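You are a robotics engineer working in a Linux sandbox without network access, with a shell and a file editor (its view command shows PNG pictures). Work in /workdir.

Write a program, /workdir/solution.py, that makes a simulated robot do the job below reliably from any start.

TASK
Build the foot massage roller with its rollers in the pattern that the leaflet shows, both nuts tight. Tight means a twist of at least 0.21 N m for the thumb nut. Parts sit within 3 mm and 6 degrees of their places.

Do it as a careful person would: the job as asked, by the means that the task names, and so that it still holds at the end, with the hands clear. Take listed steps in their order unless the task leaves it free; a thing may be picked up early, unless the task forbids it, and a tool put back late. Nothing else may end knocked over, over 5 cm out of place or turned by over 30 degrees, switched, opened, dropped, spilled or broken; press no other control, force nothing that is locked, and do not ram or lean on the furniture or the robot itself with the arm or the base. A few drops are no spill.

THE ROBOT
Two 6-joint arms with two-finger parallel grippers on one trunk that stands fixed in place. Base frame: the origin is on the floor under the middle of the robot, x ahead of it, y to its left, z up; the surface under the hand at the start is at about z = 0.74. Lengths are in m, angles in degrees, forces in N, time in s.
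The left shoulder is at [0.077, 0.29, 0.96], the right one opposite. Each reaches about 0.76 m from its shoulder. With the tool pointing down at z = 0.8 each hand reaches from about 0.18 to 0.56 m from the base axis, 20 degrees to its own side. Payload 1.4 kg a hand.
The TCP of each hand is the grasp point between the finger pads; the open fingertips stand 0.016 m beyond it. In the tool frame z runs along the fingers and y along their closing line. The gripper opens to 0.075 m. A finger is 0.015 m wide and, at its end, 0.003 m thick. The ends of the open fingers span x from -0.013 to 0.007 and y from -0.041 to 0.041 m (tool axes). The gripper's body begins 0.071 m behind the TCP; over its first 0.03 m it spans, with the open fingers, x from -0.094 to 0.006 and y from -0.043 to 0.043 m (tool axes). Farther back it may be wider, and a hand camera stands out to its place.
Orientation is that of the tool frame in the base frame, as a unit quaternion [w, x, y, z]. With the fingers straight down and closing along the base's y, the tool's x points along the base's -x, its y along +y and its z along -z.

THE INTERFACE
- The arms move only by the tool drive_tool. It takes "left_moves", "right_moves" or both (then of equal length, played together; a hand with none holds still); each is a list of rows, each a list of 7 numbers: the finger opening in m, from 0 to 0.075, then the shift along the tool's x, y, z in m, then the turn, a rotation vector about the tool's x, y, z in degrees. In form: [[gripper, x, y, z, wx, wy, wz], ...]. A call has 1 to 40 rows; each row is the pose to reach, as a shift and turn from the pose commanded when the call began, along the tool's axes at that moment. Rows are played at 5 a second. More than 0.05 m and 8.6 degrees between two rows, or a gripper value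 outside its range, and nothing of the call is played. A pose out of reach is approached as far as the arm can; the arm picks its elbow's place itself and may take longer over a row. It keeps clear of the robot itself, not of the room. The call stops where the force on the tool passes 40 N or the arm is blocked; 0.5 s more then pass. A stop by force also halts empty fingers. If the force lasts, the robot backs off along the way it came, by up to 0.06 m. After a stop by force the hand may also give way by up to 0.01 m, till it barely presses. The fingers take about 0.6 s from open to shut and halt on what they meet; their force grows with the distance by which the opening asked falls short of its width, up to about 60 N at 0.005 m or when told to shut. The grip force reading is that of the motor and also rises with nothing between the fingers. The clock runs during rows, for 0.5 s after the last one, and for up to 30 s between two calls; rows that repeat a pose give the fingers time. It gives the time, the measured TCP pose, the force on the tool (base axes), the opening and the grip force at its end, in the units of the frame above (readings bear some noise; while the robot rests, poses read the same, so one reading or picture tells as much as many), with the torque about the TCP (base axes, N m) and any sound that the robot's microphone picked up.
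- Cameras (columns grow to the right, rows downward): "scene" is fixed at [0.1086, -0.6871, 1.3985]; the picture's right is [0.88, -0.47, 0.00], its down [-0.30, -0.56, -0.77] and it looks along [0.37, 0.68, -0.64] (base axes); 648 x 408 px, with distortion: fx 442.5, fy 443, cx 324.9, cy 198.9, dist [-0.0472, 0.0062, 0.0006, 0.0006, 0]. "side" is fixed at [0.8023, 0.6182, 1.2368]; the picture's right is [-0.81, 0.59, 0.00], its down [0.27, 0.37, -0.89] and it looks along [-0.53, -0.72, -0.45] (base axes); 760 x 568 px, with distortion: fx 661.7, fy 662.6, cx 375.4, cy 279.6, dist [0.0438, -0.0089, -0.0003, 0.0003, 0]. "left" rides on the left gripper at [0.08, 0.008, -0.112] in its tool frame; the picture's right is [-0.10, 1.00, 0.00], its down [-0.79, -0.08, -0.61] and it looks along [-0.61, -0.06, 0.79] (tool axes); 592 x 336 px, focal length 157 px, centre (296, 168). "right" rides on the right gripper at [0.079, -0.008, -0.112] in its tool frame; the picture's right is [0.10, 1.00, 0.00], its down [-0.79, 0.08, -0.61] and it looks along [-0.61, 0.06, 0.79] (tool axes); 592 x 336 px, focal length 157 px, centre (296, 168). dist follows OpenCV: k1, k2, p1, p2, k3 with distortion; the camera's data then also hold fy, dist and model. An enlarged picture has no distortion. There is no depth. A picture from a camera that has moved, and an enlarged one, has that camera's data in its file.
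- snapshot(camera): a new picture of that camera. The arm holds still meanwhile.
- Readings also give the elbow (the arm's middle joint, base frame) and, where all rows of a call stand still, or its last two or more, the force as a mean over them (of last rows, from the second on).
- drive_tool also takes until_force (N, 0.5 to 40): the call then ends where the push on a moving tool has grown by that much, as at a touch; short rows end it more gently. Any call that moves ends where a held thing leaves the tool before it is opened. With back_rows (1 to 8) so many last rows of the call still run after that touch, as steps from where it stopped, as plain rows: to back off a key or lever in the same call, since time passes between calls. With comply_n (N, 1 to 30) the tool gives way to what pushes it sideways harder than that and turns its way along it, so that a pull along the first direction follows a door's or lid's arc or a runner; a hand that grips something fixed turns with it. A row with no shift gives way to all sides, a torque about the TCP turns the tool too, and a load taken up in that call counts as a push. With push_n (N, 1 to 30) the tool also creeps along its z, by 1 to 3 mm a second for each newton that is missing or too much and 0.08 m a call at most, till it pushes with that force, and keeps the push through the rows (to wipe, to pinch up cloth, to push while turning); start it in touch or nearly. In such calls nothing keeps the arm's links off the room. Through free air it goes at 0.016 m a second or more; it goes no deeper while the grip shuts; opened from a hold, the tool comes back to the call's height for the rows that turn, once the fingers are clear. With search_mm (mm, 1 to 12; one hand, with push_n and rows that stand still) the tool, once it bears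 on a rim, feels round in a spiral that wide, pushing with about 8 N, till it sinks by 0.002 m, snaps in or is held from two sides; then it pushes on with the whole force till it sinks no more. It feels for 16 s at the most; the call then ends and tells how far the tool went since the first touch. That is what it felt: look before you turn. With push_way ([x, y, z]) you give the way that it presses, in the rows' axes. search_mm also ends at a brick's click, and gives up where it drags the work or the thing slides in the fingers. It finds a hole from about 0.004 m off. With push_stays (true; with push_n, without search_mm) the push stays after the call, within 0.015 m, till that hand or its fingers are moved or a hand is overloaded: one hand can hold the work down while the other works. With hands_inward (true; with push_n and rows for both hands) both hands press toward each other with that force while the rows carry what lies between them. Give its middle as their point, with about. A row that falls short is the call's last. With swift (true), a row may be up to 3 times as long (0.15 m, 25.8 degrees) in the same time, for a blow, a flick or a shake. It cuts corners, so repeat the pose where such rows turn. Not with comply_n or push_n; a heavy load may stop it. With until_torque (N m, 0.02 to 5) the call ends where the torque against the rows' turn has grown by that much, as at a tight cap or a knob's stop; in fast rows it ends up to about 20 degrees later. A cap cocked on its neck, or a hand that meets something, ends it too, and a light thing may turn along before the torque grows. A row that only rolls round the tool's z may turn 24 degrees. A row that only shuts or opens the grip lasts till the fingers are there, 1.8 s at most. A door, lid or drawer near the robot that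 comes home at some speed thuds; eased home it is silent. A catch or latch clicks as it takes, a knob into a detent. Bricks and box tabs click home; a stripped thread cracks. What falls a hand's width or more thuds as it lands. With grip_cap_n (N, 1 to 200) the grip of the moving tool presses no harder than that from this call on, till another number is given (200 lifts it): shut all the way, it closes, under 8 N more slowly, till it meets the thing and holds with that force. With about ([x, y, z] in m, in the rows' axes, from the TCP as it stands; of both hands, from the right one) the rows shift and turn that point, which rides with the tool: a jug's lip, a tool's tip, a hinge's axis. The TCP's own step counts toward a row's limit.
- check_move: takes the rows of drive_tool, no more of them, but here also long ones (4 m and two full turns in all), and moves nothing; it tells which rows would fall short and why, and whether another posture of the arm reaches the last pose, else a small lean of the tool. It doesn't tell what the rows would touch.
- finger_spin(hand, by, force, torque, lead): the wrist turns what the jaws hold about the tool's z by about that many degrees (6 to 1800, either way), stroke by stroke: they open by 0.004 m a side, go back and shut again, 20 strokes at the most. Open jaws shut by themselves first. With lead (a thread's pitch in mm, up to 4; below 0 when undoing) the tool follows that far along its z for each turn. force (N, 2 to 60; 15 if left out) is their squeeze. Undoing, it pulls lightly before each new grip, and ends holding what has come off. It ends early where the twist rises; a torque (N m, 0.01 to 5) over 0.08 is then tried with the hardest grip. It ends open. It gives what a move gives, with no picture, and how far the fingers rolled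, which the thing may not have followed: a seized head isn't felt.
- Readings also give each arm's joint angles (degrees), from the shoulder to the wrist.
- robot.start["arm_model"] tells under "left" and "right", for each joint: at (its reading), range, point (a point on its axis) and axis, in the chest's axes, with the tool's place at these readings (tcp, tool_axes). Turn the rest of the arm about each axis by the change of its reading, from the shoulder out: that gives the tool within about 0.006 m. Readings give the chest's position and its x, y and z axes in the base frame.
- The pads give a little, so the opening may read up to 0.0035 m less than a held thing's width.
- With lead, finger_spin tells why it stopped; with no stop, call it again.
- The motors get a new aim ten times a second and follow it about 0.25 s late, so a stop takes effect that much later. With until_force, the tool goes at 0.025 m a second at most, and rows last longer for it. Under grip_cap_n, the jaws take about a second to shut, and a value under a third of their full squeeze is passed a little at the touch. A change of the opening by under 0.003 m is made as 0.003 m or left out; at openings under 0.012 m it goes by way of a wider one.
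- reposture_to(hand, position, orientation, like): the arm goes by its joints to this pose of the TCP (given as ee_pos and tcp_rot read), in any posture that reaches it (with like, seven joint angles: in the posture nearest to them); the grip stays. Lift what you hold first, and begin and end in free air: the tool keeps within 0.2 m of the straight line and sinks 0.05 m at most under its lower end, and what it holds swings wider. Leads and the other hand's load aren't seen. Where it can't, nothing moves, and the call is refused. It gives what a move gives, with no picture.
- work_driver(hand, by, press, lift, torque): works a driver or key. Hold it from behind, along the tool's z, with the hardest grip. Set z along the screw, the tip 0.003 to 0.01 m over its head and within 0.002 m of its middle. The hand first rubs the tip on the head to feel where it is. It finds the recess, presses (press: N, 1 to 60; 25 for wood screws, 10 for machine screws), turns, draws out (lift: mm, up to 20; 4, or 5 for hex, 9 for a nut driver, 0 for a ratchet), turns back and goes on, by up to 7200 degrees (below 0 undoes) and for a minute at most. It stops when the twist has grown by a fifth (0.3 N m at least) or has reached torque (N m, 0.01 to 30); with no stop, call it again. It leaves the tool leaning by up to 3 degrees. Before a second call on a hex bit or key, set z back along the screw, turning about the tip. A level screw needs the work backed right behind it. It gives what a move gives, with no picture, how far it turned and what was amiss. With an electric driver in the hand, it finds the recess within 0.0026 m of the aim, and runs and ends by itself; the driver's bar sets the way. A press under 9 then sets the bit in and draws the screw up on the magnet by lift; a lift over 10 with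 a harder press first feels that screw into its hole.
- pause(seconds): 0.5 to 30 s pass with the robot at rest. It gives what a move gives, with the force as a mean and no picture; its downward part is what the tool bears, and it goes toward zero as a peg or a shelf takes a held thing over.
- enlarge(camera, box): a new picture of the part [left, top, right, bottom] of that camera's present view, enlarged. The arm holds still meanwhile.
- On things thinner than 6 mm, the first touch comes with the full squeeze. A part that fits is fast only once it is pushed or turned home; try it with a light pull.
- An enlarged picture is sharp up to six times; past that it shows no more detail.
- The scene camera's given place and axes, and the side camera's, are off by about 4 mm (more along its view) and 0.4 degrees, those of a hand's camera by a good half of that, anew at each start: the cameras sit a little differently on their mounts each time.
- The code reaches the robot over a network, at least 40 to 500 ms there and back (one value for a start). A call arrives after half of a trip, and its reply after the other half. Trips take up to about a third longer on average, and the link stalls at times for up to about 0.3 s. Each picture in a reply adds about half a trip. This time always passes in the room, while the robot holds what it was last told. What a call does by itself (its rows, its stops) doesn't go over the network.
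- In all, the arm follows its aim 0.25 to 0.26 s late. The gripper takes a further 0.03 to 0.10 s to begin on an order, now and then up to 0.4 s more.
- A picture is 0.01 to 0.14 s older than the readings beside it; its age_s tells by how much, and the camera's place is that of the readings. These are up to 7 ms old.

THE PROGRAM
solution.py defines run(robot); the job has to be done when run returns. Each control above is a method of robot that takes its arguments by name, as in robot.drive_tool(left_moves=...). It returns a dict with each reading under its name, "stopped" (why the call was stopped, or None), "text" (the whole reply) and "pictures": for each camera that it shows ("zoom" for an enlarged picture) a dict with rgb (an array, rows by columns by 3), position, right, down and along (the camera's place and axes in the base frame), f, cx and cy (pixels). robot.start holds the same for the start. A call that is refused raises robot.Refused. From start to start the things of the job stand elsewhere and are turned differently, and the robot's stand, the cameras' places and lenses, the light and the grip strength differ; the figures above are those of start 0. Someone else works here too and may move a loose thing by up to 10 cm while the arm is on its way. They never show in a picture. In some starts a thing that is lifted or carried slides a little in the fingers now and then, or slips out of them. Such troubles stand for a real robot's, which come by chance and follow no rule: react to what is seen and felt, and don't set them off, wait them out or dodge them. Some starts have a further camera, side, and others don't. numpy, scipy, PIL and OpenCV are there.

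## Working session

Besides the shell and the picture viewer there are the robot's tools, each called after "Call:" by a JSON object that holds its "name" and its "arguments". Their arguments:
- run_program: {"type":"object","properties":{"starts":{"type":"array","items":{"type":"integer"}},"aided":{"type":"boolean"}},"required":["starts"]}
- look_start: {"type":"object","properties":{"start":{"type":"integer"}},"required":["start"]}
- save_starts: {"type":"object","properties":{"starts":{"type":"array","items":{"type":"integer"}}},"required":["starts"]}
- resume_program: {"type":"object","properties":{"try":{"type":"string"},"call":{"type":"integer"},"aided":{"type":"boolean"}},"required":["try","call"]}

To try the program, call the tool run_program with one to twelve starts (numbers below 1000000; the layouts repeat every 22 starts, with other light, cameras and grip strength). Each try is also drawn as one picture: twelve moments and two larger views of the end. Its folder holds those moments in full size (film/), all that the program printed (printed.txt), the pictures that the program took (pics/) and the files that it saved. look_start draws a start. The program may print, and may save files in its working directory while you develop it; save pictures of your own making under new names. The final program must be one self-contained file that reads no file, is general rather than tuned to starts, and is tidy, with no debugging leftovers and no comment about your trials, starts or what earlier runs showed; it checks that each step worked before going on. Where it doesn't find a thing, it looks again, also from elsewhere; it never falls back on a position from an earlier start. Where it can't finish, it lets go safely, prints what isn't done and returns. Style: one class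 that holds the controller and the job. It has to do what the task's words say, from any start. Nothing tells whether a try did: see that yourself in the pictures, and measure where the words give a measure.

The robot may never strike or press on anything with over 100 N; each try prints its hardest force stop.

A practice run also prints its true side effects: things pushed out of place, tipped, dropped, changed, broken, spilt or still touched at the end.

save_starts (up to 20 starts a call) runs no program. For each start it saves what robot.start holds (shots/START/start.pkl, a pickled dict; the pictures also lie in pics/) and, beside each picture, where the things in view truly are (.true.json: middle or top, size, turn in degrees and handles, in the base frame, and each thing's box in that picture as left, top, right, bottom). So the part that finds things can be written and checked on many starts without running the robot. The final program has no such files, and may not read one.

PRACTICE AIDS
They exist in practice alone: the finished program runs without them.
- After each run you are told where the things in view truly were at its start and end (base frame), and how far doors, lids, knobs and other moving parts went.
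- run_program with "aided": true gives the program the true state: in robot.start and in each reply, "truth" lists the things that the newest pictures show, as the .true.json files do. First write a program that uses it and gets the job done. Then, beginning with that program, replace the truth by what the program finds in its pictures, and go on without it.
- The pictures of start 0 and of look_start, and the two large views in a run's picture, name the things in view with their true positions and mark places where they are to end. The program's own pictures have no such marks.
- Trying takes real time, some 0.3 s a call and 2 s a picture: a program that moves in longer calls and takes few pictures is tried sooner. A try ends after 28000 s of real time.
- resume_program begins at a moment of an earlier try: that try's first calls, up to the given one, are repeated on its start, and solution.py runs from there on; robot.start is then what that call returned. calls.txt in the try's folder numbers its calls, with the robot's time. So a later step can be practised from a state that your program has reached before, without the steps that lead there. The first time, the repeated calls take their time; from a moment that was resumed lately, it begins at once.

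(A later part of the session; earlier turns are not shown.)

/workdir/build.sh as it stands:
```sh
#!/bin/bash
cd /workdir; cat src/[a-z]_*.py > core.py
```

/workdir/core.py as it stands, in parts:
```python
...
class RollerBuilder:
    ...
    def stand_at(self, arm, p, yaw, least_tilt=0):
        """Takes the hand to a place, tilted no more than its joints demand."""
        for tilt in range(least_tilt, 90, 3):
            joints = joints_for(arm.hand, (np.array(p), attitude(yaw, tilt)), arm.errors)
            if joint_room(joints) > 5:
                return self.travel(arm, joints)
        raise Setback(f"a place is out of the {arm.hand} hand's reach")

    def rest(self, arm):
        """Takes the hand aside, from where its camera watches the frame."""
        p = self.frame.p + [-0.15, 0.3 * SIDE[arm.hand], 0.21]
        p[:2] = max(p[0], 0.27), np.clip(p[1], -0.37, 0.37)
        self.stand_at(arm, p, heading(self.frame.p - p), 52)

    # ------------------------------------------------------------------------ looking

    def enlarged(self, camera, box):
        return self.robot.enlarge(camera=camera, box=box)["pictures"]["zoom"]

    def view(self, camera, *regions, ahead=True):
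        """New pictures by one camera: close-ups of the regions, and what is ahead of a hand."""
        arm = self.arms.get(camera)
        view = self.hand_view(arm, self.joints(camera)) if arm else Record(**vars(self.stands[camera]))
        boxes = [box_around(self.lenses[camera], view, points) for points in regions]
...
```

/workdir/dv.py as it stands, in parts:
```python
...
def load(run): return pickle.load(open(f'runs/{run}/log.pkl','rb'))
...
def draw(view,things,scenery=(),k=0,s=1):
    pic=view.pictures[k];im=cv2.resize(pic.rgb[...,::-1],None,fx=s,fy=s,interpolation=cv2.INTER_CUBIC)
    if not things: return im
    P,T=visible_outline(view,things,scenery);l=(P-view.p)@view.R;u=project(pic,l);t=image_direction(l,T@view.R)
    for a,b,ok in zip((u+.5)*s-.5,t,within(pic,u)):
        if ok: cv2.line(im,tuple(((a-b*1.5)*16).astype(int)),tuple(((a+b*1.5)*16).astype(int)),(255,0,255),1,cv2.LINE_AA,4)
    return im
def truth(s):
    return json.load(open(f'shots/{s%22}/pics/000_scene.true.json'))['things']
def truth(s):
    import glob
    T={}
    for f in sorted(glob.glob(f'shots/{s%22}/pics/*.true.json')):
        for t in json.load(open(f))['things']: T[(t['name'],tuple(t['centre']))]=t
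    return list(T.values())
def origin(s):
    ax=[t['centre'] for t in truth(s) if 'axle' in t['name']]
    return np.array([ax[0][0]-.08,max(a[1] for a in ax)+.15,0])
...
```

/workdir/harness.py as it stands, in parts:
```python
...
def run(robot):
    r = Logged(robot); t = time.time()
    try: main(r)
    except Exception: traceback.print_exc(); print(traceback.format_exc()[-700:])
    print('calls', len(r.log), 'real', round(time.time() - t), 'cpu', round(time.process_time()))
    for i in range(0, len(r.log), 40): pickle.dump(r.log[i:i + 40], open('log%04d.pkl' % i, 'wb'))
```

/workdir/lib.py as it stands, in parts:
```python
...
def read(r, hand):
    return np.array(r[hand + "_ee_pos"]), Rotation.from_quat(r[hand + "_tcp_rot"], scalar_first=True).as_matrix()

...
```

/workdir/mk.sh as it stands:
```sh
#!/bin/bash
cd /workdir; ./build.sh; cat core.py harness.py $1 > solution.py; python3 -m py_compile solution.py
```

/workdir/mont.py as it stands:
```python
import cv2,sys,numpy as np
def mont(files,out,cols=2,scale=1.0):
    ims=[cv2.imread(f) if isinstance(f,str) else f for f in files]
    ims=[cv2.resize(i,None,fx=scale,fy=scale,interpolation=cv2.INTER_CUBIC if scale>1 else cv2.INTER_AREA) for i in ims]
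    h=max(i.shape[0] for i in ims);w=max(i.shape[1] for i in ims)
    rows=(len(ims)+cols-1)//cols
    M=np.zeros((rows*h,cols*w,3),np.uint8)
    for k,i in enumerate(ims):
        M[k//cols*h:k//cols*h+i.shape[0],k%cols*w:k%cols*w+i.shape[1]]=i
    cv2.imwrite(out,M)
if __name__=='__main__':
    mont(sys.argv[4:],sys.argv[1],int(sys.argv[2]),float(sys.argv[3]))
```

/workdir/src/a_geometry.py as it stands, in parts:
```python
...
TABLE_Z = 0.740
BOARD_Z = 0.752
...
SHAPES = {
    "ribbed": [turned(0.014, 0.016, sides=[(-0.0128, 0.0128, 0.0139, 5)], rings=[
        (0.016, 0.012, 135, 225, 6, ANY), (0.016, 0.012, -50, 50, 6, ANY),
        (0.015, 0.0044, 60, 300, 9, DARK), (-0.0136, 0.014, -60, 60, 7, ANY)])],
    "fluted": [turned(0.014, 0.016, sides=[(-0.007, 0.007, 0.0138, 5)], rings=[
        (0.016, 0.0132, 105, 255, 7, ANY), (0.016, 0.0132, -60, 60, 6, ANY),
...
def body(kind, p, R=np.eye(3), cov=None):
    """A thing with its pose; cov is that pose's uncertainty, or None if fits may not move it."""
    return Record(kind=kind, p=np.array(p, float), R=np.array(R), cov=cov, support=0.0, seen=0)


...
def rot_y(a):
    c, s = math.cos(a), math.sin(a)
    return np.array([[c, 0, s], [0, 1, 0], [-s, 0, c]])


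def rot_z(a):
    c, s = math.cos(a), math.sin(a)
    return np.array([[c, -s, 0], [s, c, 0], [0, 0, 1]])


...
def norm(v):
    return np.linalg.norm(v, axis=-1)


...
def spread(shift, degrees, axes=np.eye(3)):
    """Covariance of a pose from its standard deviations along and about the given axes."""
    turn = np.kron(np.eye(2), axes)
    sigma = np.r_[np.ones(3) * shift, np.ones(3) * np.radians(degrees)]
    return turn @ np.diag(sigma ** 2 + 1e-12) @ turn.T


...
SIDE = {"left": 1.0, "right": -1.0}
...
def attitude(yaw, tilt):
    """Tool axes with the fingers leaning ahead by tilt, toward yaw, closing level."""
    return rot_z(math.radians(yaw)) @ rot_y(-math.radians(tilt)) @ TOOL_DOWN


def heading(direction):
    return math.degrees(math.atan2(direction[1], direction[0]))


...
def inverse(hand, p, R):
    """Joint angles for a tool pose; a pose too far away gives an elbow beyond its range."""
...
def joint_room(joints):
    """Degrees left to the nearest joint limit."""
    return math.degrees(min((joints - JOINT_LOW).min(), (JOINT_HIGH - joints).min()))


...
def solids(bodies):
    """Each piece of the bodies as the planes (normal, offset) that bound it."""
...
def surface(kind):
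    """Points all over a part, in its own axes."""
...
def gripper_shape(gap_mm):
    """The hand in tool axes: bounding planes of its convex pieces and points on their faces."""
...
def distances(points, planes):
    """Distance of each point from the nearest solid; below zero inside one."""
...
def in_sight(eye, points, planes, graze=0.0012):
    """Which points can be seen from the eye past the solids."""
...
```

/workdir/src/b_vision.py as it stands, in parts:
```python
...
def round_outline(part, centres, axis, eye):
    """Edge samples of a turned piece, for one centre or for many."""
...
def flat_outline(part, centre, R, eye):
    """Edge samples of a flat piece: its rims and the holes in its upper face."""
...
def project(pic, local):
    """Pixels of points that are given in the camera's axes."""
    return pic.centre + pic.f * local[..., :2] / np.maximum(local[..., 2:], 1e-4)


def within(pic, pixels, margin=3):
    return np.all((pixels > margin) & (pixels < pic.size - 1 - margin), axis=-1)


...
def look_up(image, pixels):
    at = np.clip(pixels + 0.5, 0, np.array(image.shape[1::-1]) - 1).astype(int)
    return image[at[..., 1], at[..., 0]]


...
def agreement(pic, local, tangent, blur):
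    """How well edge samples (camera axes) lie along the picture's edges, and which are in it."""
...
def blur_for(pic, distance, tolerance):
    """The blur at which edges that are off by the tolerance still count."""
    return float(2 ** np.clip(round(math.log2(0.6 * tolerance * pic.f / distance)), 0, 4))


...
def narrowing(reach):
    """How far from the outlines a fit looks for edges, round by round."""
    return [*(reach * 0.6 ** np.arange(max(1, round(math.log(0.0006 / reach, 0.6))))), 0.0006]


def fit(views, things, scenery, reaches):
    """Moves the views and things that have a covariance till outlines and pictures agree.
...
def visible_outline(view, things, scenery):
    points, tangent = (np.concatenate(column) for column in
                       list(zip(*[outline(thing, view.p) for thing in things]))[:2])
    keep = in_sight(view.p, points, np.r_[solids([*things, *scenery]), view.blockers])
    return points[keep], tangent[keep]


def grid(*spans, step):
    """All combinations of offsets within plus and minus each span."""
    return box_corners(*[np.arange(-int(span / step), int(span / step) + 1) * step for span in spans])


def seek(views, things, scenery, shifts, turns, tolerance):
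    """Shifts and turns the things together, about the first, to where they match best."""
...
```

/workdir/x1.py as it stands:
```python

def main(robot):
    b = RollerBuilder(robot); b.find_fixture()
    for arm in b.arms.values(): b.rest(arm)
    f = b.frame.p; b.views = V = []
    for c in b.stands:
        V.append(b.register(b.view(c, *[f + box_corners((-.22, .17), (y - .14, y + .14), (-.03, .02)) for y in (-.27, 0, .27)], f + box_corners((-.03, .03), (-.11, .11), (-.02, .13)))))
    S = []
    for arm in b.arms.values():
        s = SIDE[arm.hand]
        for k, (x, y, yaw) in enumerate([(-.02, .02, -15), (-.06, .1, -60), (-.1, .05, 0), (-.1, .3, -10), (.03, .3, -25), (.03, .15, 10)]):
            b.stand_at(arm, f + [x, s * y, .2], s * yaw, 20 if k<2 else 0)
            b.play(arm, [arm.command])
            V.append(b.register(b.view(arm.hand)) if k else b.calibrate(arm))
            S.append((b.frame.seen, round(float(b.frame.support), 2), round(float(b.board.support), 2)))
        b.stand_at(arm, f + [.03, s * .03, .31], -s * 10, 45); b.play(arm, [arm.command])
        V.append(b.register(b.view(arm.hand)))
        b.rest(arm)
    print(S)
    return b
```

```bash
cd /workdir && sed -i 's/traceback.print_exc(); print(traceback.format_exc()\[-700:\])/print(traceback.format_exc()[-700:])/' harness.py && cat >> dv.py <<'E'
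import glob
class End(BaseException): pass
class Replay:
    class Refused(Exception): pass
    def __init__(s,run,stop=None):
        s.files=sorted(glob.glob(f'runs/{run}/log0*.pkl')+glob.glob(f'runs/{run}/log[1-9]*.pkl'));s.i=0;s.ch=None;s.stop=stop;s.start=s.unpack(s.get(0)[2])
    def get(s,i):
        if i//40>=len(s.files): raise End()
        if s.ch!=i//40: s.ch=i//40;s.buf=pickle.load(open(s.files[s.ch],'rb'))
        if i%40>=len(s.buf): raise End()
        return s.buf[i%40]
    def all(s):
        for i in range(10**6):
            try: yield (i,*s.get(i))
            except End: return
    def unpack(s,r):
        if 'refused' in r: raise s.Refused(r['refused'])
        return {**r,'pictures':{c:{**p,'rgb':cv2.imdecode(p['rgb'],1)} for c,p in r['pictures'].items()}}
    def __getattr__(s,name):
        def f(**k):
            s.i+=1
            if s.stop and s.i>=s.stop: raise End()
            n,kk,r=s.get(s.i)
            if n!=name or kk.get('camera')!=k.get('camera'): print('DIVERGED',s.i,n,name);raise End()
            return s.unpack(r)
        return f
E
cat > tmp/t2.py <<'E'
from dv import *
print(len(gripper_shape(40)[1]))
for x0,y0 in ((.4,-.12),(.4,.03),(.45,-.07),(.45,.08),(.55,.03),(.5,-.12)):
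  for h in SIDE:
    f=np.array([x0,y0,.77]);p=f+[-.13,.3*SIDE[h],.23];p[:2]=max(p[0],.33),np.clip(p[1],-.37,.37)
    print(x0,y0,h,[round(joint_room(inverse(h,p,attitude(heading(f-p),t)))) for t in (30,40,50,60)],np.degrees(inverse(h,p,attitude(heading(f-p),45))))
E
./py tmp/t2.py
```

```text
1266
0.4 -0.12 left [24, 30, 35, 31] [ -8.13  -9.72  23.92 -34.14 -41.22 -61.17]
0.4 -0.12 right [3, -1, -7, -15] [-31.85   8.29   5.75   1.55  42.76 112.35]
0.4 0.03 left [7, 3, -2, -9] [  24.52    3.75   10.49   -3.07  -43.88 -105.9 ]
0.4 0.03 right [14, 14, 12, 7] [-12.22  -3.75  17.68 -14.84  44.99  88.71]
0.45 -0.07 left [23, 28, 32, 30] [  2.48 -12.55  26.03 -31.78 -41.86 -63.62]
0.45 -0.07 right [7, 4, -1, -8] [-32.28   4.87   9.24  -3.8   44.05 104.66]
0.45 0.08 left [7, 5, 0, -8] [  32.32    4.48    9.64   -4.41  -44.16 -103.79]
0.45 0.08 right [24, 29, 34, 31] [ -0.07 -13.15  26.68 -33.85  41.06  60.59]
0.55 0.03 left [13, 15, 15, 14] [ 18.56  14.27  -2.01 -17.11 -44.79 -83.14]
0.55 0.03 right [19, 24, 29, 29] [ -8.62   8.44   5.48 -28.27  43.13  69.5 ]
0.5 -0.12 left [29, 37, 46, 36] [ -8.39  -6.09  21.75 -43.46 -36.93 -48.73]
0.5 -0.12 right [12, 11, 9, 4] [-28.51   7.94   5.54 -12.45  44.99  91.47]
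```

```bash
cd /workdir && python3 - <<'E'
s=open('src/d_control.py').read()
a=s.index("        p = self.frame.p + [-0.15");b=s.index("\n    # ------------------------------------------------------------------------ looking")
s=s[:a]+'''        side = SIDE[arm.hand]
        self.stand_at(arm, (0.35, np.clip(self.frame.p[1] + 0.3 * side, -0.37, 0.37), 1.0), -50 * side, 45)
'''+s[b:]
open('src/d_control.py','w').write(s)
E
./mk.sh x1.py; cat > tmp/t2.py <<'E'
from dv import *
for y in (.18,.28,.37): print(joint_room(inverse('left',np.array([.35,y,1]),attitude(-50,45))))
import core
class B(RollerBuilder):
    def __init__(s,r): super().__init__(r); globals()['b']=s
    def register(s,v):
        super().register(v);print(v.camera,[(f.seen,round(float(f.support),2)) for f in s.fixture]);return v
RollerBuilder=B
exec(open('x1.py').read())
try: main(Replay('008_start21'))
except End: pass
print(b.frame.p)
mont([draw(v,b.fixture,k=k) for v in b.views for k in range(len(v.pictures))],'tmp/m0.png',4,.65)
E
./py tmp/t2.py
```

```text
51.6400226802288
37.60240330150588
21.907767020837444Traceback (most recent call last):
  File "/workdir/tmp/t2.py", line 10, in <module>
    try: main(Replay('008_start21'))
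         ~~~~^^^^^^^^^^^^^^^^^^^^^^^
  File "<string>", line 4, in main
  File "/workdir/core.py", line 789, in rest
    self.stand_at(arm, (0.35, np.clip(self.frame.p[1] + 0.3 * side, -0.37, 0.37), 1.0), -50 * side, 45)
    ~~~~~~~~~~~~~^^^^^^^^^^^^^^^^^^^^^^^^^^^^^^^^^^^^^^^^^^^^^^^^^^^^^^^^^^^^^^^^^^^^^^^^^^^^^^^^^^^^^^
  File "/workdir/core.py", line 783, in stand_at
    return self.travel(arm, joints)
           ~~~~~~~~~~~^^^^^^^^^^^^^
  File "/workdir/core.py", line 776, in travel
    raise Setback(f"the {arm.hand} arm fell short of its goal")
core.Setback: the left arm fell short of its goal
```

View /workdir/tmp/m0.png

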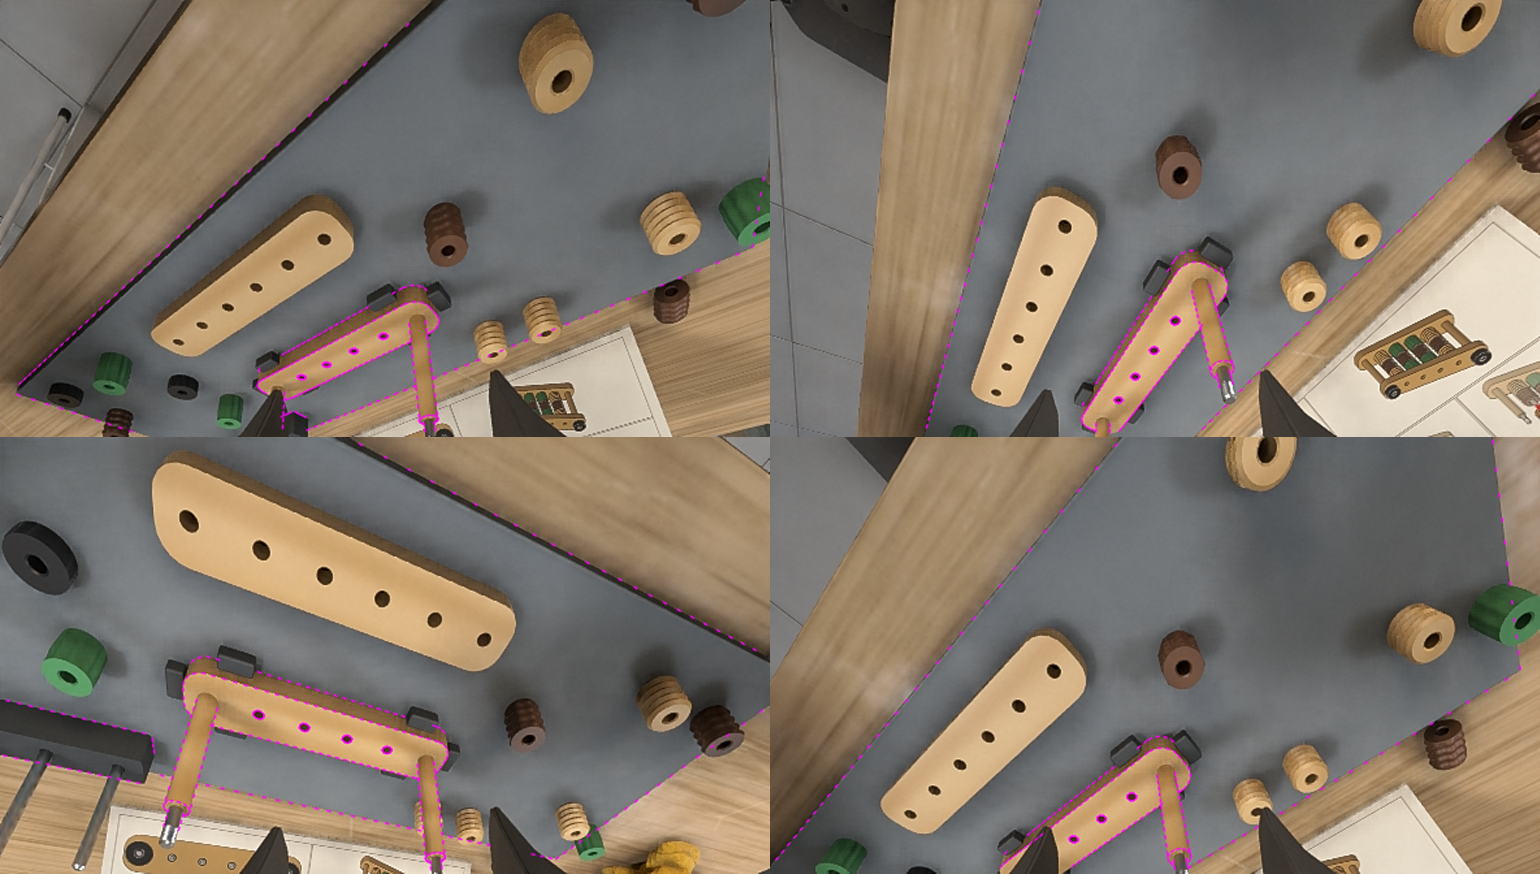

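Call:
{"name": "run_program", "arguments": {"starts": [0,21], "aided": true}}

```text
start 0: the program ran to its end; ended at 72 s after 58 calls; force stops 0; side effects: none; picture: runs/009_start0/film.png
truly, at the start (base frame, m): roller axle middle [0.53, -0.22, 0.814], turned -90.0 degrees; roller axle middle [0.53, -0.268, 0.814], turned -90.0 degrees; roller axle middle [0.53, -0.316, 0.814], turned -90.0 degrees; roller axle middle [0.53, -0.364, 0.814], turned -90.0 degrees; ribbed roller middle [0.478, 0.2, 0.768], turned 120.0 degrees; fluted roller middle [0.299, 0.296, 0.754], turned -176.0 degrees; fluted roller middle [0.333, -0.257, 0.768], turned 62.0 degrees; ribbed roller middle [0.522, 0.054, 0.768], turned -93.0 degrees; knobbly roller middle [0.344, 0.223, 0.768], turned -3.0 degrees; knobbly roller middle [0.392, 0.073, 0.768], turned 34.0 degrees; knobbly roller middle [0.386, -0.361, 0.768], turned 177.0 degrees; knobbly roller middle [0.591, 0.201, 0.754], turned -93.0 degrees; ribbed roller middle [0.34, 0.158, 0.768], turned -90.0 degrees; fluted roller middle [0.503, 0.247, 0.768], turned -5.0 degrees; fluted roller middle [0.45, -0.236, 0.768], turned -90.0 degrees; ribbed roller middle [0.522, 0.102, 0.768], turned -12.0 degrees
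truly, at the end (base frame, m): roller axle middle [0.53, -0.22, 0.814], turned -90.0 degrees; roller axle middle [0.53, -0.268, 0.814], turned -90.0 degrees; roller axle middle [0.53, -0.316, 0.814], turned -90.0 degrees; roller axle middle [0.53, -0.364, 0.814], turned -90.0 degrees; ribbed roller middle [0.478, 0.2, 0.768], turned 120.0 degrees; fluted roller middle [0.299, 0.296, 0.754], turned -176.0 degrees; fluted roller middle [0.333, -0.257, 0.768], turned 62.0 degrees; ribbed roller middle [0.522, 0.054, 0.768], turned -93.0 degrees; knobbly roller middle [0.344, 0.223, 0.768], turned -3.0 degrees; knobbly roller middle [0.392, 0.073, 0.768], turned 34.0 degrees; knobbly roller middle [0.386, -0.361, 0.768], turned 177.0 degrees; knobbly roller middle [0.591, 0.201, 0.754], turned -93.0 degrees; ribbed roller middle [0.34, 0.158, 0.768], turned -90.0 degrees; fluted roller middle [0.503, 0.247, 0.768], turned -5.0 degrees; fluted roller middle [0.45, -0.236, 0.768], turned -90.0 degrees; ribbed roller middle [0.522, 0.102, 0.768], turned -12.0 degrees
[(198, 0.96, 0.94), (175, 0.99, 1.0), (192, 0.95, 0.86), (37, 1.0, 0.91), (155, 0.85, 1.0), (144, 0.98, 0.75), (200, 0.98, 0.91), (175, 0.99, 0.87), (155, 0.97, 0.93), (39, 1.0, 0.96), (150, 0.83, 0.8), (163, 0.98, 0.67)]
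calls 59 real 59 cpu 5

start 21: the program ran to its end; ended at 64 s after 58 calls; force stops 0; side effects: none; picture: runs/009_start21/film.png
truly, at the start (base frame, m): roller axle middle [0.48, -0.17, 0.814], turned -90.0 degrees; roller axle middle [0.48, -0.218, 0.814], turned -90.0 degrees; roller axle middle [0.48, -0.266, 0.814], turned -90.0 degrees; roller axle middle [0.48, -0.314, 0.814], turned -90.0 degrees; ribbed roller middle [0.317, 0.157, 0.768], turned 143.0 degrees; fluted roller middle [0.401, 0.176, 0.768], turned 136.0 degrees; fluted roller middle [0.381, -0.319, 0.768], turned -69.0 degrees; ribbed roller middle [0.303, 0.345, 0.754], turned 179.0 degrees; knobbly roller middle [0.394, 0.342, 0.754], turned 176.0 degrees; knobbly roller middle [0.246, 0.187, 0.768], turned 17.0 degrees; knobbly roller middle [0.343, -0.19, 0.768], turned 106.0 degrees; knobbly roller middle [0.25, 0.123, 0.768], turned 157.0 degrees; ribbed roller middle [0.488, 0.289, 0.768], turned -98.0 degrees; fluted roller middle [0.476, 0.186, 0.768], turned 151.0 degrees; fluted roller middle [0.445, -0.279, 0.768], turned -156.0 degrees; ribbed roller middle [0.409, 0.266, 0.768], turned 145.0 degrees
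truly, at the end (base frame, m): roller axle middle [0.48, -0.17, 0.814], turned -90.0 degrees; roller axle middle [0.48, -0.218, 0.814], turned -90.0 degrees; roller axle middle [0.48, -0.266, 0.814], turned -90.0 degrees; roller axle middle [0.48, -0.314, 0.814], turned -90.0 degrees; ribbed roller middle [0.317, 0.157, 0.768], turned 143.0 degrees; fluted roller middle [0.401, 0.176, 0.768], turned 136.0 degrees; fluted roller middle [0.381, -0.319, 0.768], turned -69.0 degrees; ribbed roller middle [0.303, 0.345, 0.754], turned 179.0 degrees; knobbly roller middle [0.394, 0.342, 0.754], turned 176.0 degrees; knobbly roller middle [0.246, 0.187, 0.768], turned 17.0 degrees; knobbly roller middle [0.343, -0.19, 0.768], turned 106.0 degrees; knobbly roller middle [0.25, 0.123, 0.768], turned 157.0 degrees; ribbed roller middle [0.488, 0.289, 0.768], turned -98.0 degrees; fluted roller middle [0.476, 0.186, 0.768], turned 151.0 degrees; fluted roller middle [0.445, -0.279, 0.768], turned -156.0 degrees; ribbed roller middle [0.409, 0.266, 0.768], turned 145.0 degrees
[(196, 0.97, 0.92), (175, 0.97, 0.95), (156, 0.97, 0.54), (31, 0.94, 0.77), (143, 0.94, 0.74), (163, 0.85, 0.78), (199, 0.96, 0.7), (173, 0.99, 0.71), (151, 0.99, 0.46), (31, 0.97, 1.0), (133, 0.97, 0.95), (170, 0.84, 0.84)]
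calls 59 real 54 cpu 5
```

```bash
cd /workdir && sed -i 's/008_start21/009_start21/' tmp/t2.py && ./py tmp/t2.py
```

```text
51.6400226802288
37.60240330150588
21.907767020837444
scene [(800, 0.95), (303, 0.81), (127, 0.77)]
side [(680, 0.19), (300, 0.26), (118, 0.19)]
left [(196, 0.97), (52, 0.92), (52, 0.85)]
left [(175, 0.97), (62, 0.95), (11, 1.0)]
left [(156, 0.97), (57, 0.54), (0, 0.0)]
left [(31, 0.94), (44, 0.77), (0, 0.0)]
left [(143, 0.94), (38, 0.74), (0, 0.0)]
left [(163, 0.85), (54, 0.78), (3, 1.0)]
left [(0, 0.0), (19, 0.11), (20, 0.85)]
right [(199, 0.96), (54, 0.7), (38, 0.95)]
right [(173, 0.99), (52, 0.71), (29, 0.97)]
right [(151, 0.99), (56, 0.46), (21, 0.76)]
right [(31, 0.97), (45, 1.0), (5, 1.0)]
right [(133, 0.97), (39, 0.95), (53, 0.75)]
right [(170, 0.84), (56, 0.84), (56, 0.86)]
right [(0, 0.0), (18, 1.0), (0, 0.0)]
[(196, 0.97, 0.92), (175, 0.97, 0.95), (156, 0.97, 0.54), (31, 0.94, 0.77), (143, 0.94, 0.74), (163, 0.85, 0.78), (199, 0.96, 0.7), (173, 0.99, 0.71), (151, 0.99, 0.46), (31, 0.97, 1.0), (133, 0.97, 0.95), (170, 0.84, 0.84)]
[ 0.42 -0.02  0.77]
```

View /workdir/tmp/m0.png

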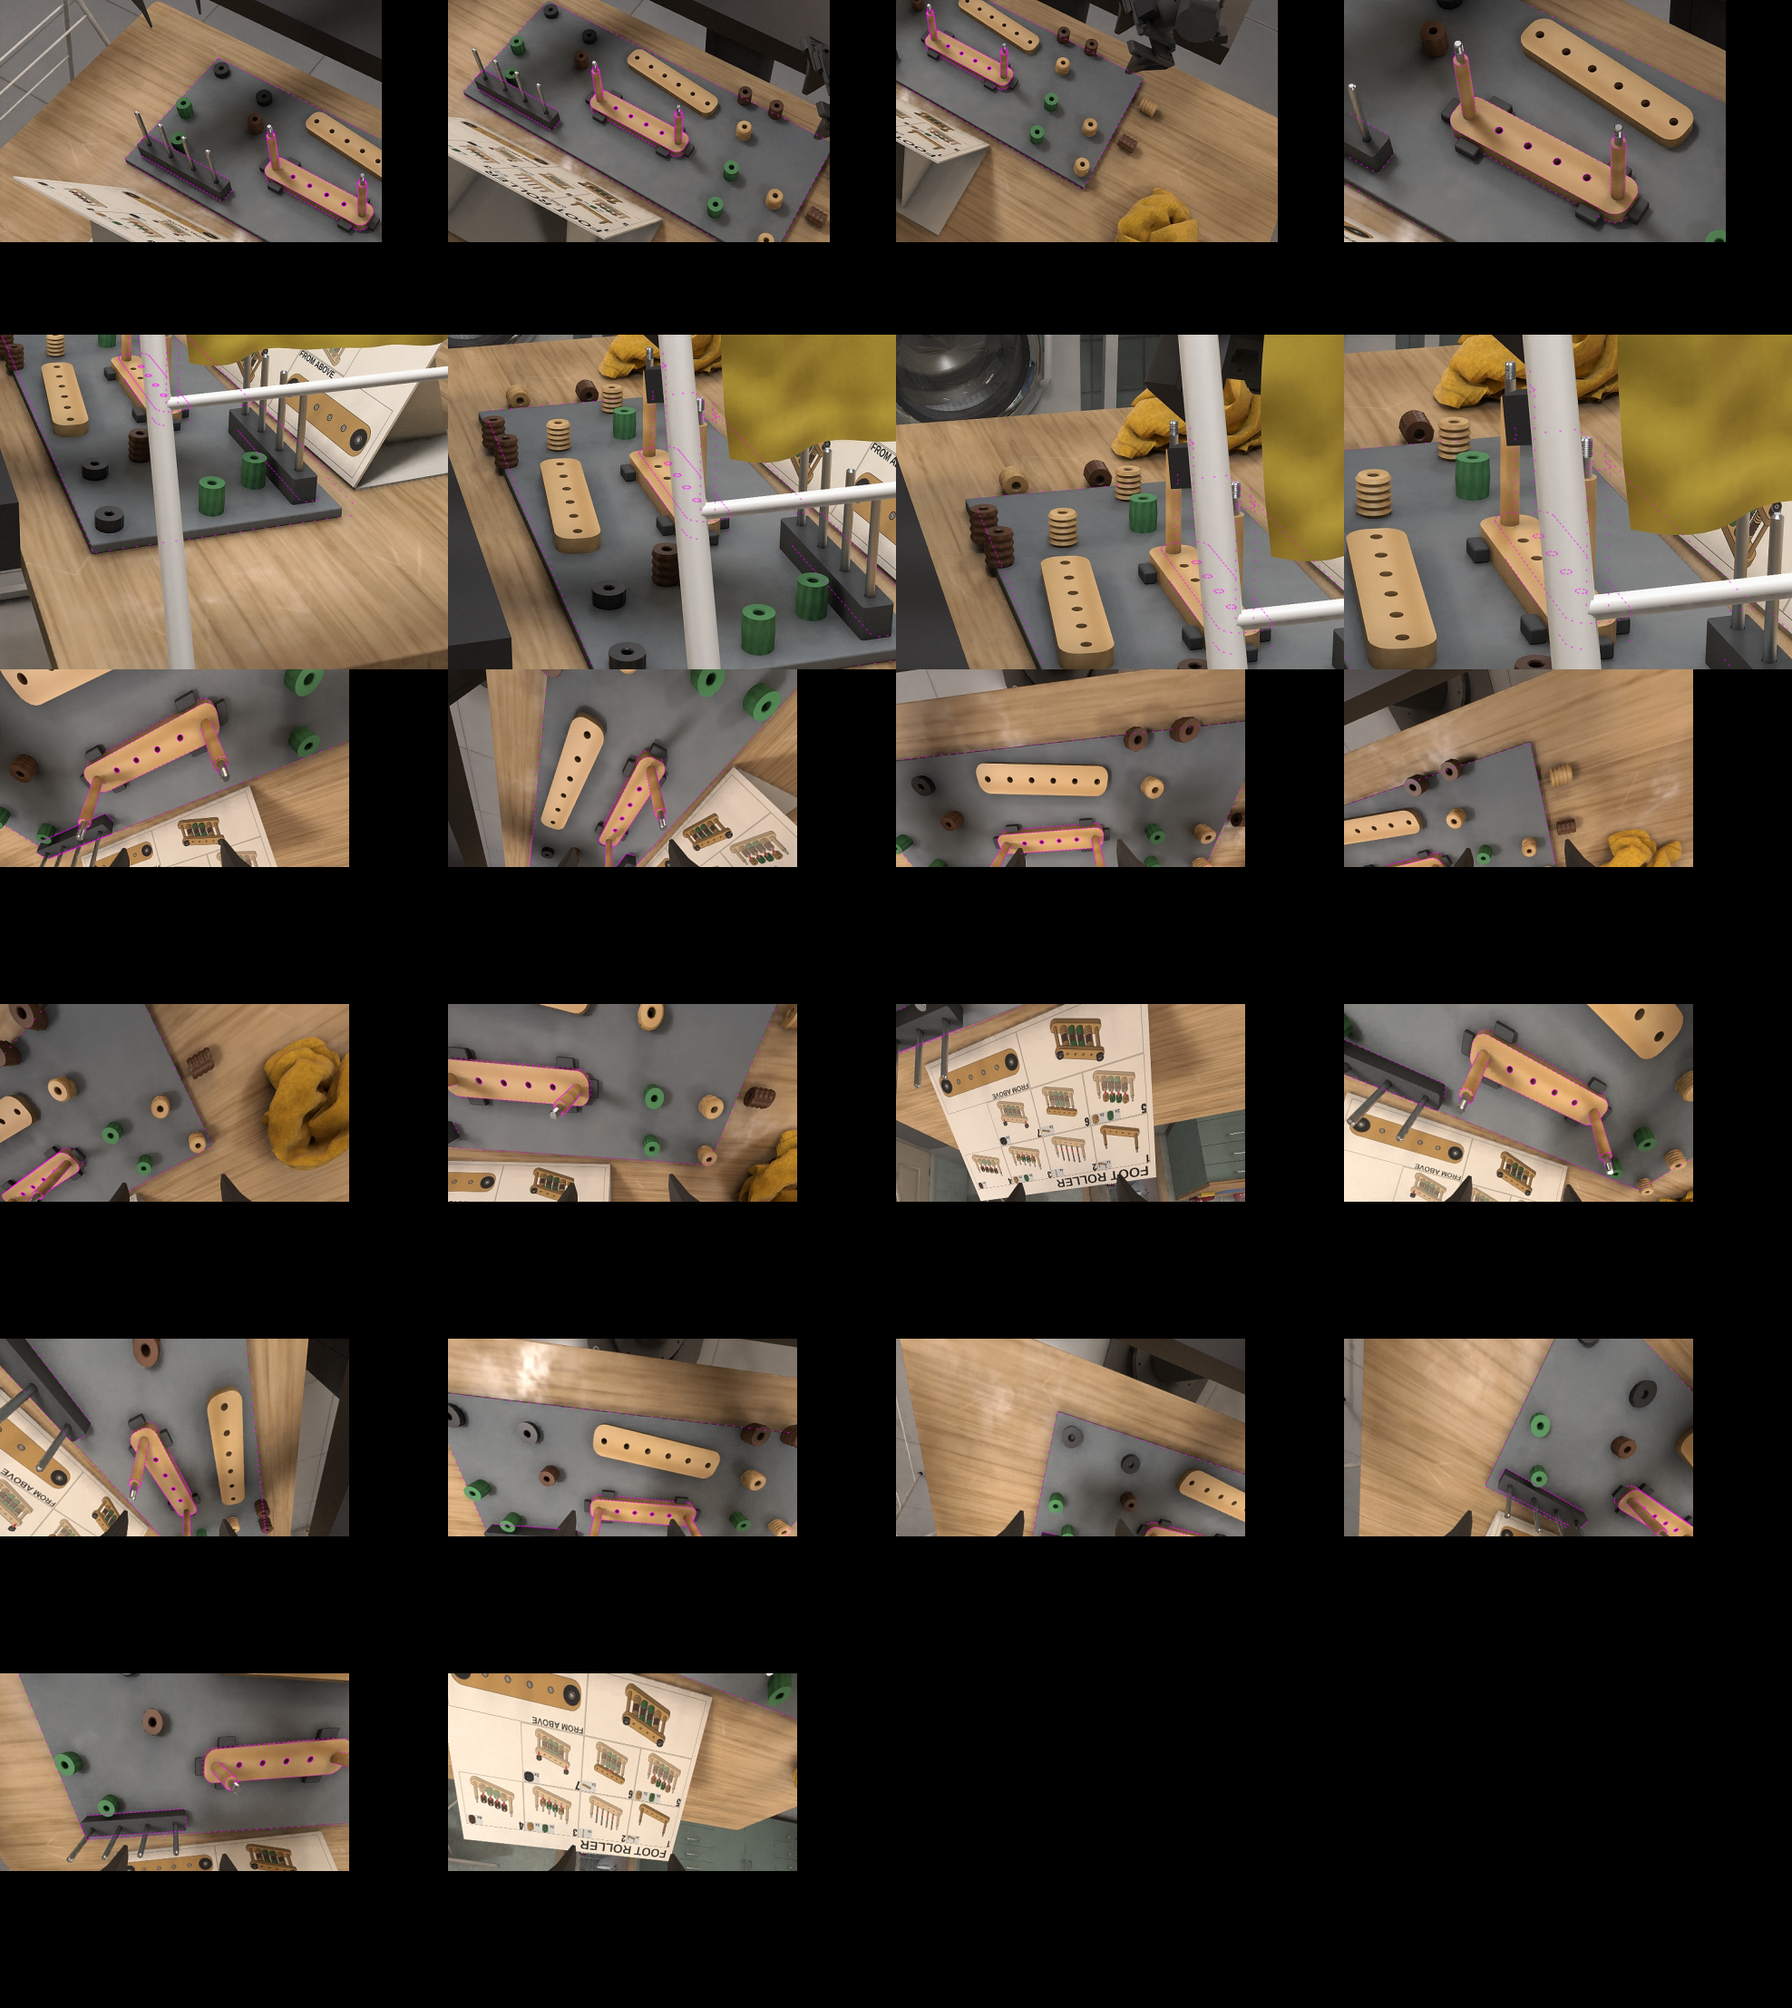

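```bash
cd /workdir && cat > src/c_finding.py <<'E'

# ---------------------------------------------------------------------------- finding the parts

# Log colour of each kind against the board: red less green, green less blue, half the brightness.
COLOURS = {"ribbed": (0.24, 0.34, 0.15), "fluted": (-0.45, 0.35, -0.12),
           "knobbly": (0.3, 0.17, -0.15), "nut": (0, 0, -0.25)}


def floor_at(board, places):
    """Height of the board or the table under each place."""
    slab = SHAPES["board"][0]
    local = (places - board.p) @ board.R - slab.at
    return np.where(np.all(np.abs(local[..., :2]) < slab.half[:2], axis=-1), BOARD_Z, TABLE_Z)


def is_upright(thing):
    return abs(thing.R[2, 2]) > 0.7


def resting(board, kind, places, R):
    """The centres of a part that rests at the places."""
    lifted = floor_at(board, places) + SHAPES[kind][0].half[2 if abs(R[2, 2]) > 0.7 else 0]
    return places * [1, 1, 0] + lifted[..., None] * Z


def likeness(views, kind, centres, R, planes, tolerance):
    """How well a part would match the pictures at each of the centres."""
    total, count = np.zeros((2, len(centres)))
    part = SHAPES[kind][0]
    for view in views:
        clear = in_sight(view.p, centres, np.r_[planes, view.blockers])
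        for pic in view.pictures:
            shown = clear & within(pic, project(pic, (centres - view.p) @ view.R), 8)
            if not shown.any():
                continue
            middle = centres[shown].mean(0)
            if part.rim is None:
                points, tangent = round_outline(part, centres[shown], R[:, 2], view.p)[:2]
            else:
                points, tangent = (column[::3] for column in flat_outline(part, middle, R, view.p)[:2])
                points = points - middle + centres[shown, None]
            score, inside = agreement(pic, (points - view.p) @ view.R, tangent @ view.R,
                                      blur_for(pic, norm(middle - view.p), tolerance))
            total[shown] += score.mean(1)
            count[shown] += inside.mean(1)
    return total / (count + 0.3)


def shade(view, pic, points, planes):
    """The median log colour of those of the points that the picture shows."""
    pixels = project(pic, (points - view.p) @ view.R)
    shown = within(pic, pixels) & in_sight(view.p, points, np.r_[planes, view.blockers])
    return np.log(np.median(look_up(pic.rgb, pixels[shown]), axis=0) + 10) if shown.sum() > 8 else None


def colour_of(views, thing, board, planes):
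    spots = board.p + grid(0.11, 0.31, 0, step=0.02) @ board.R.T
    found = []
    for view in views:
        for pic in view.pictures:
            own, grey = (shade(view, pic, points, planes)
                         for points in (thing.p + 0.7 * surface(thing.kind) @ thing.R.T, spots))
            if own is not None and grey is not None:
                found.append(own - grey)
    r, g, b = np.median(found or [np.zeros(3)], axis=0)
    return np.array([r - g, g - b, (r + g + b) / 6])


def pin_down(views, thing, scenery, span, degrees):
    """Refines the place of a resting part, and its direction if it has one."""
    if thing.kind != "rail" and is_upright(thing):
        degrees = 0
    turns = [rot_z(a) for a in np.unique(np.radians(np.linspace(-degrees, degrees, 7)))]
    seek(views, [thing], scenery, grid(span, span, 0, step=0.002), turns, 0.002)
    thing.cov = spread([0.003, 0.003, 0.0001], [0.01, 0.01, degrees / 3])
    fit(views, [thing], scenery, narrowing(0.002))
    thing.cov = None
    return thing


def candidates(views, kind, turns, places, board, scenery, step):
    """The places and turns at which a part matches better than nearby, best first."""
    planes = solids(scenery)
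    places = places[distances(resting(board, "ribbed", places, np.eye(3)), planes) > 0.008]
    scores = np.array([likeness(views, kind, resting(board, kind, places, R), R, planes, step)
                       for R in turns])
    best = scores.max(0)
    while best.max() > 0.1:
        k = best.argmax()
        R = turns[scores[:, k].argmax()]
        yield best[k], body(kind, resting(board, kind, places[k], R), R)
        best[norm(places - places[k]) < 0.02] = 0
E
./build.sh; cat > tmp/mkv.py <<'E'
from dv import *
exec(open('x1.py').read())
for run in sys.argv[1:]:
    b=main(Replay(run));V=[v for v in b.views if v.camera!='side']
    for v in V:
        v.cov=None
        for p in v.pictures:p.fields={}
    pickle.dump((V,b.fixture,b.furniture),open(f'tmp/V{run.split("start")[1]}.pkl','wb'))
E
./py tmp/mkv.py 009_start0 009_start21 >/dev/null; cat > tmp/t3.py <<'E'
from dv import *
s=int(sys.argv[1]);V,F,U=pickle.load(open(f'tmp/V{s}.pkl','rb'));sc=F+U
T=[t for t in truth(s) if 'roller' in t['name']];TP=(np.array([t['centre'] for t in T])-origin(s))@F[0].R.T+F[0].p*[1,1,0]
places=F[1].p+grid(.22,.44,0,step=.006)
lying=[rot_z(a)@rot_y(math.pi/2) for a in np.radians(range(0,180,30))]
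def show(kind,turns,pl,step,n,span,deg):
    t=time.time();out=[]
    for sco,c in itertools.islice(candidates(V,kind,turns,pl,F[1],sc,step),n):
        pin_down(V,c,sc,span,deg);k=norm(TP-c.p).argmin();out.append(c)
        print(kind,is_upright(c),round(sco,2),round(likeness(V,kind,c.p[None],c.R,solids(sc),.001)[0],2),c.seen,round(c.support,2),c.p-F[0].p,colour_of(V,c,F[1],solids(sc)),(T[k]['name'][:4],T[k]['tilt'],((TP[k]-c.p)*1e3)[:2]) if norm(TP[k]-c.p)<.025 else '')
    print(time.time()-t);return out
r=show('rail',[rot_z(a) for a in np.radians(range(-90,90,9))],F[1].p+grid(.2,.36,0,step=.012),.012,3,.012,6);sc=sc+r[:1]
show('knobbly',[np.eye(3)]+lying,places,.006,18,.006,21)
show('nut',[np.eye(3)],places,.006,5,.006,21)
E
./py tmp/t3.py 21
```

```text
rail True 0.56 0.91 1528 0.98 [-0.11  0.01 -0.01] [0.2  0.29 0.2 ] 
rail True 0.54 0.5 1534 0.54 [-0.11  0.01 -0.01] [0.21 0.27 0.2 ] 
rail True 0.39 0.66 1502 0.71 [-0.11 -0.03 -0.01] [0.2  0.32 0.19] 
10.01733684539795
knobbly True 0.58 0.77 238 0.92 [-0.02 -0.3  -0.  ] [-0.41  0.4  -0.28] ('flut', 0, array([0.46, 0.11]))
knobbly True 0.57 0.8 238 0.95 [-0.15  0.14 -0.  ] [ 0.31  0.26 -0.45] ('knob', 0, array([ 0.52, -0.37]))
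knobbly True 0.55 0.75 356 0.96 [ 0.   0.2 -0. ] [-0.42  0.39 -0.14] ('flut', 0, array([-0.02, -0.25]))
knobbly False 0.49 0.27 141 0.33 [-0.13 -0.3  -0.  ] [ 0.05 -0.02 -0.19] 
knobbly True 0.49 0.72 292 0.85 [-0.08  0.18 -0.  ] [0.25 0.42 0.02] ('ribb', 0, array([ 0.37, -0.24]))
knobbly True 0.47 0.74 168 0.9 [ 0.09  0.31 -0.  ] [0.24 0.36 0.1 ] ('ribb', 0, array([-0.33, -0.65]))
knobbly True 0.47 0.75 283 0.9 [ 0.01  0.29 -0.  ] [0.24 0.39 0.07] ('ribb', 0, array([-0.12, -0.54]))
knobbly True 0.42 0.76 383 0.96 [-0.06 -0.17 -0.  ] [ 0.36  0.24 -0.4 ] ('knob', 0, array([0.42, 0.1 ]))
knobbly True 0.41 0.71 248 0.9 [ 0.04 -0.26 -0.  ] [-0.22  0.22 -0.18] ('flut', 0, array([0.49, 0.19]))
knobbly True 0.4 0.69 295 0.87 [ 0.08  0.21 -0.  ] [-0.37  0.4  -0.2 ] ('flut', 0, array([-0.04, -0.2 ]))
knobbly False 0.4 0.4 146 0.23 [-0.1   0.32 -0.  ] [-0.01 -0.02 -0.02] 
knobbly False 0.39 0.59 208 0.79 [-0.01  0.36 -0.02] [ 0.34  0.27 -0.26] ('knob', 90, array([-0.2 , -1.17]))
knobbly False 0.38 0.25 88 0.52 [-0.1   0.37 -0.02] [0.24 0.37 0.02] ('ribb', 90, array([ 1.36, -3.5 ]))
knobbly False 0.35 0.2 287 0.31 [-0.11 -0.19 -0.  ] [ 0.08  0.09 -0.43] 
knobbly False 0.35 0.22 206 0.23 [-0.18  0.2  -0.02] [0.21 0.3  0.05] 
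knobbly False 0.33 0.4 99 0.29 [-0.12  0.31 -0.  ] [-0.   -0.02 -0.02] 
knobbly False 0.31 0.28 276 0.37 [-0.14  0.07 -0.  ] [-0.01 -0.   -0.02] 
knobbly False 0.3 0.34 74 0.41 [-0.13  0.35 -0.02] [0.21 0.27 0.02] 
11.655668497085571
nut True 0.56 0.72 145 0.93 [-0.13 -0.3  -0.01] [ 0.05 -0.01 -0.14] 
nut True 0.5 0.74 285 0.84 [-0.12 -0.2  -0.01] [ 0.07  0.07 -0.45] 
nut True 0.47 0.33 285 0.36 [-0.02 -0.3  -0.01] [-0.42  0.41 -0.34] ('flut', 0, array([-1.08, -1.77]))
nut True 0.41 0.25 437 0.4 [-0.06 -0.17 -0.01] [ 0.32  0.25 -0.43] ('knob', 0, array([-1.81,  0.05]))
nut True 0.41 0.22 267 0.46 [-0.15  0.15 -0.01] [ 0.31  0.27 -0.52] ('knob', 0, array([-0.88, -3.46]))
2.0103468894958496
```

```bash
cd /workdir && cat >> dv.py <<'E'
def crop(v,k,things,centre,r=.028,size=200,scenery=()):
    pic=v.pictures[k];l=(centre-v.p)@v.R;u=project(pic,l)
    if not within(pic,u,5): return None
    s=size/2/(r*pic.f/l[2]);M=np.array([[s,0,size/2-s*u[0]],[0,s,size/2-s*u[1]]])
    im=cv2.warpAffine(pic.rgb[...,::-1],M,(size,size),flags=cv2.INTER_CUBIC)
    if things:
        P,T=visible_outline(v,things,scenery)
        for a in project(pic,(P-v.p)@v.R)*s+M[:,2]:
            if abs(a).max()<1e4: cv2.circle(im,tuple((a*16).astype(int)),16,(255,0,255),-1,cv2.LINE_AA,4)
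    return im
def true_things(s,F):
    out=[]
    for t in truth(s):
        if 'roller' in t['name']:
            R=F[0].R@rot_z(math.radians(t['yaw']))@rot_y(math.pi/2) if t['tilt'] else np.eye(3)
            out.append(body('axle' if 'axle' in t['name'] else t['name'].split()[0],F[0].R@(t['centre']-origin(s))+F[0].p*[1,1,0],R))
    return out
E
cat > tmp/t4.py <<'E'
from dv import *
ims=[]
for s in (0,21):
    V,F,U=pickle.load(open(f'tmp/V{s}.pkl','rb'))
    for t in true_things(s,F):
        if not is_upright(t):
            c=[crop(v,k,[t],t.p) for v in V for k in range(len(v.pictures))];c=[x for x in c if x is not None][:7]
            ims+=c+[c[0]*0]*(7-len(c))
mont(ims,'tmp/m0.png',7)
E
./py tmp/t4.py
```

```text
(no output)
```

View /workdir/tmp/m0.png

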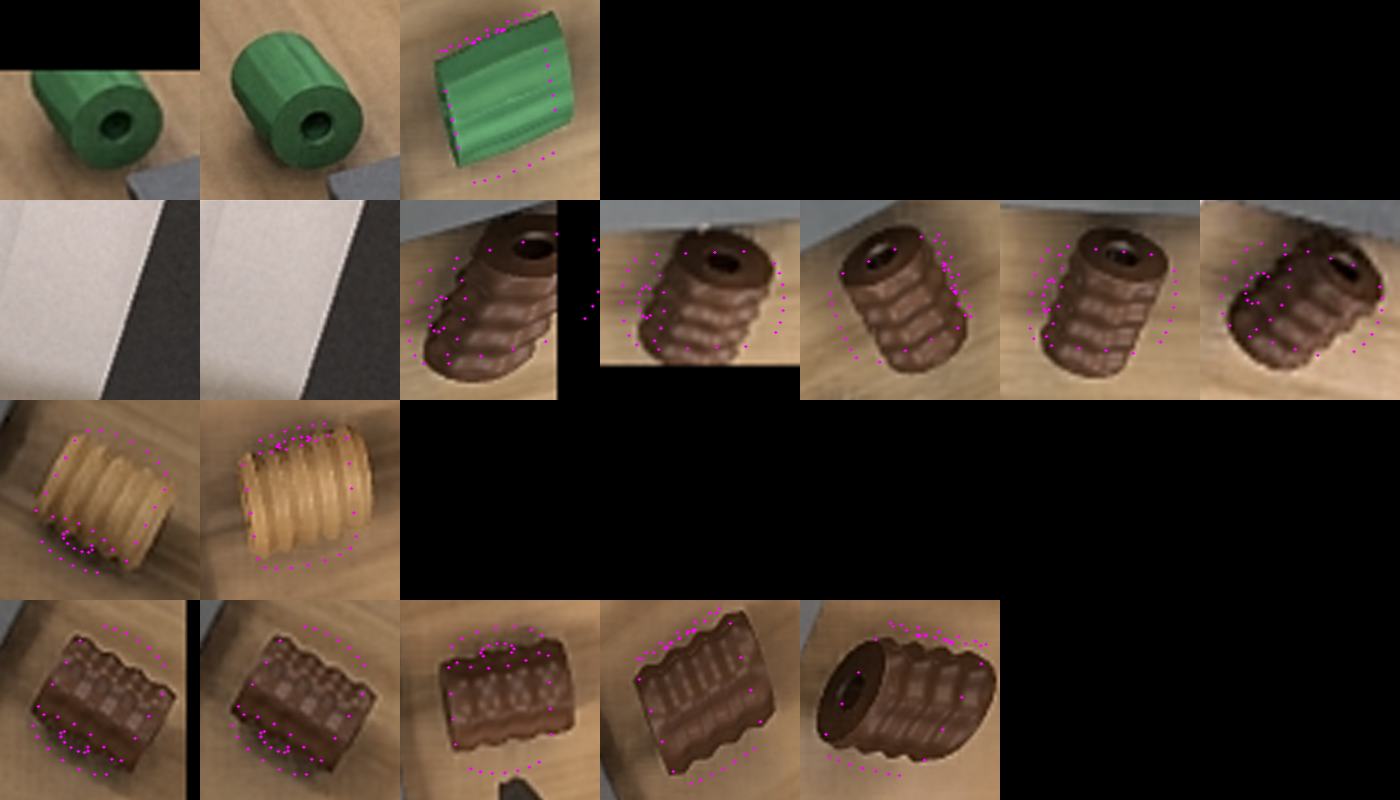

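```bash
cd /workdir && sed -i "s/rot_z(math.radians(t\['yaw'\]))/rot_z(math.radians(t['yaw']+90))/" dv.py && cat > tmp/t4.py <<'E'
from dv import *
ims=[]
for s in (0,21):
    V,F,U=pickle.load(open(f'tmp/V{s}.pkl','rb'));done=set()
    T=true_things(s,F)+([pin_down(V,body('nut',F[0].p+[-.12,-.2,-.011]),F,.012,0)] if s==21 else [])
    for t in T:
        if (t.kind,is_upright(t)) not in done and t.kind!='axle' and (s==0)==(is_upright(t) and t.kind!='nut'):
            done.add((t.kind,is_upright(t)))
            c=[(-v.pictures[k].f/norm(t.p-v.p),i,crop(v,k,[t],t.p,.024,250)) for i,v in enumerate(V) for k in range(len(v.pictures))];c=[x[2] for x in sorted(c,key=lambda x:x[0]) if x[2] is not None][:6]
            ims+=c+[c[0]*0]*(6-len(c))
mont(ims,'tmp/m0.png',6)
E
./py tmp/t4.py
```

```text
(no output)
```

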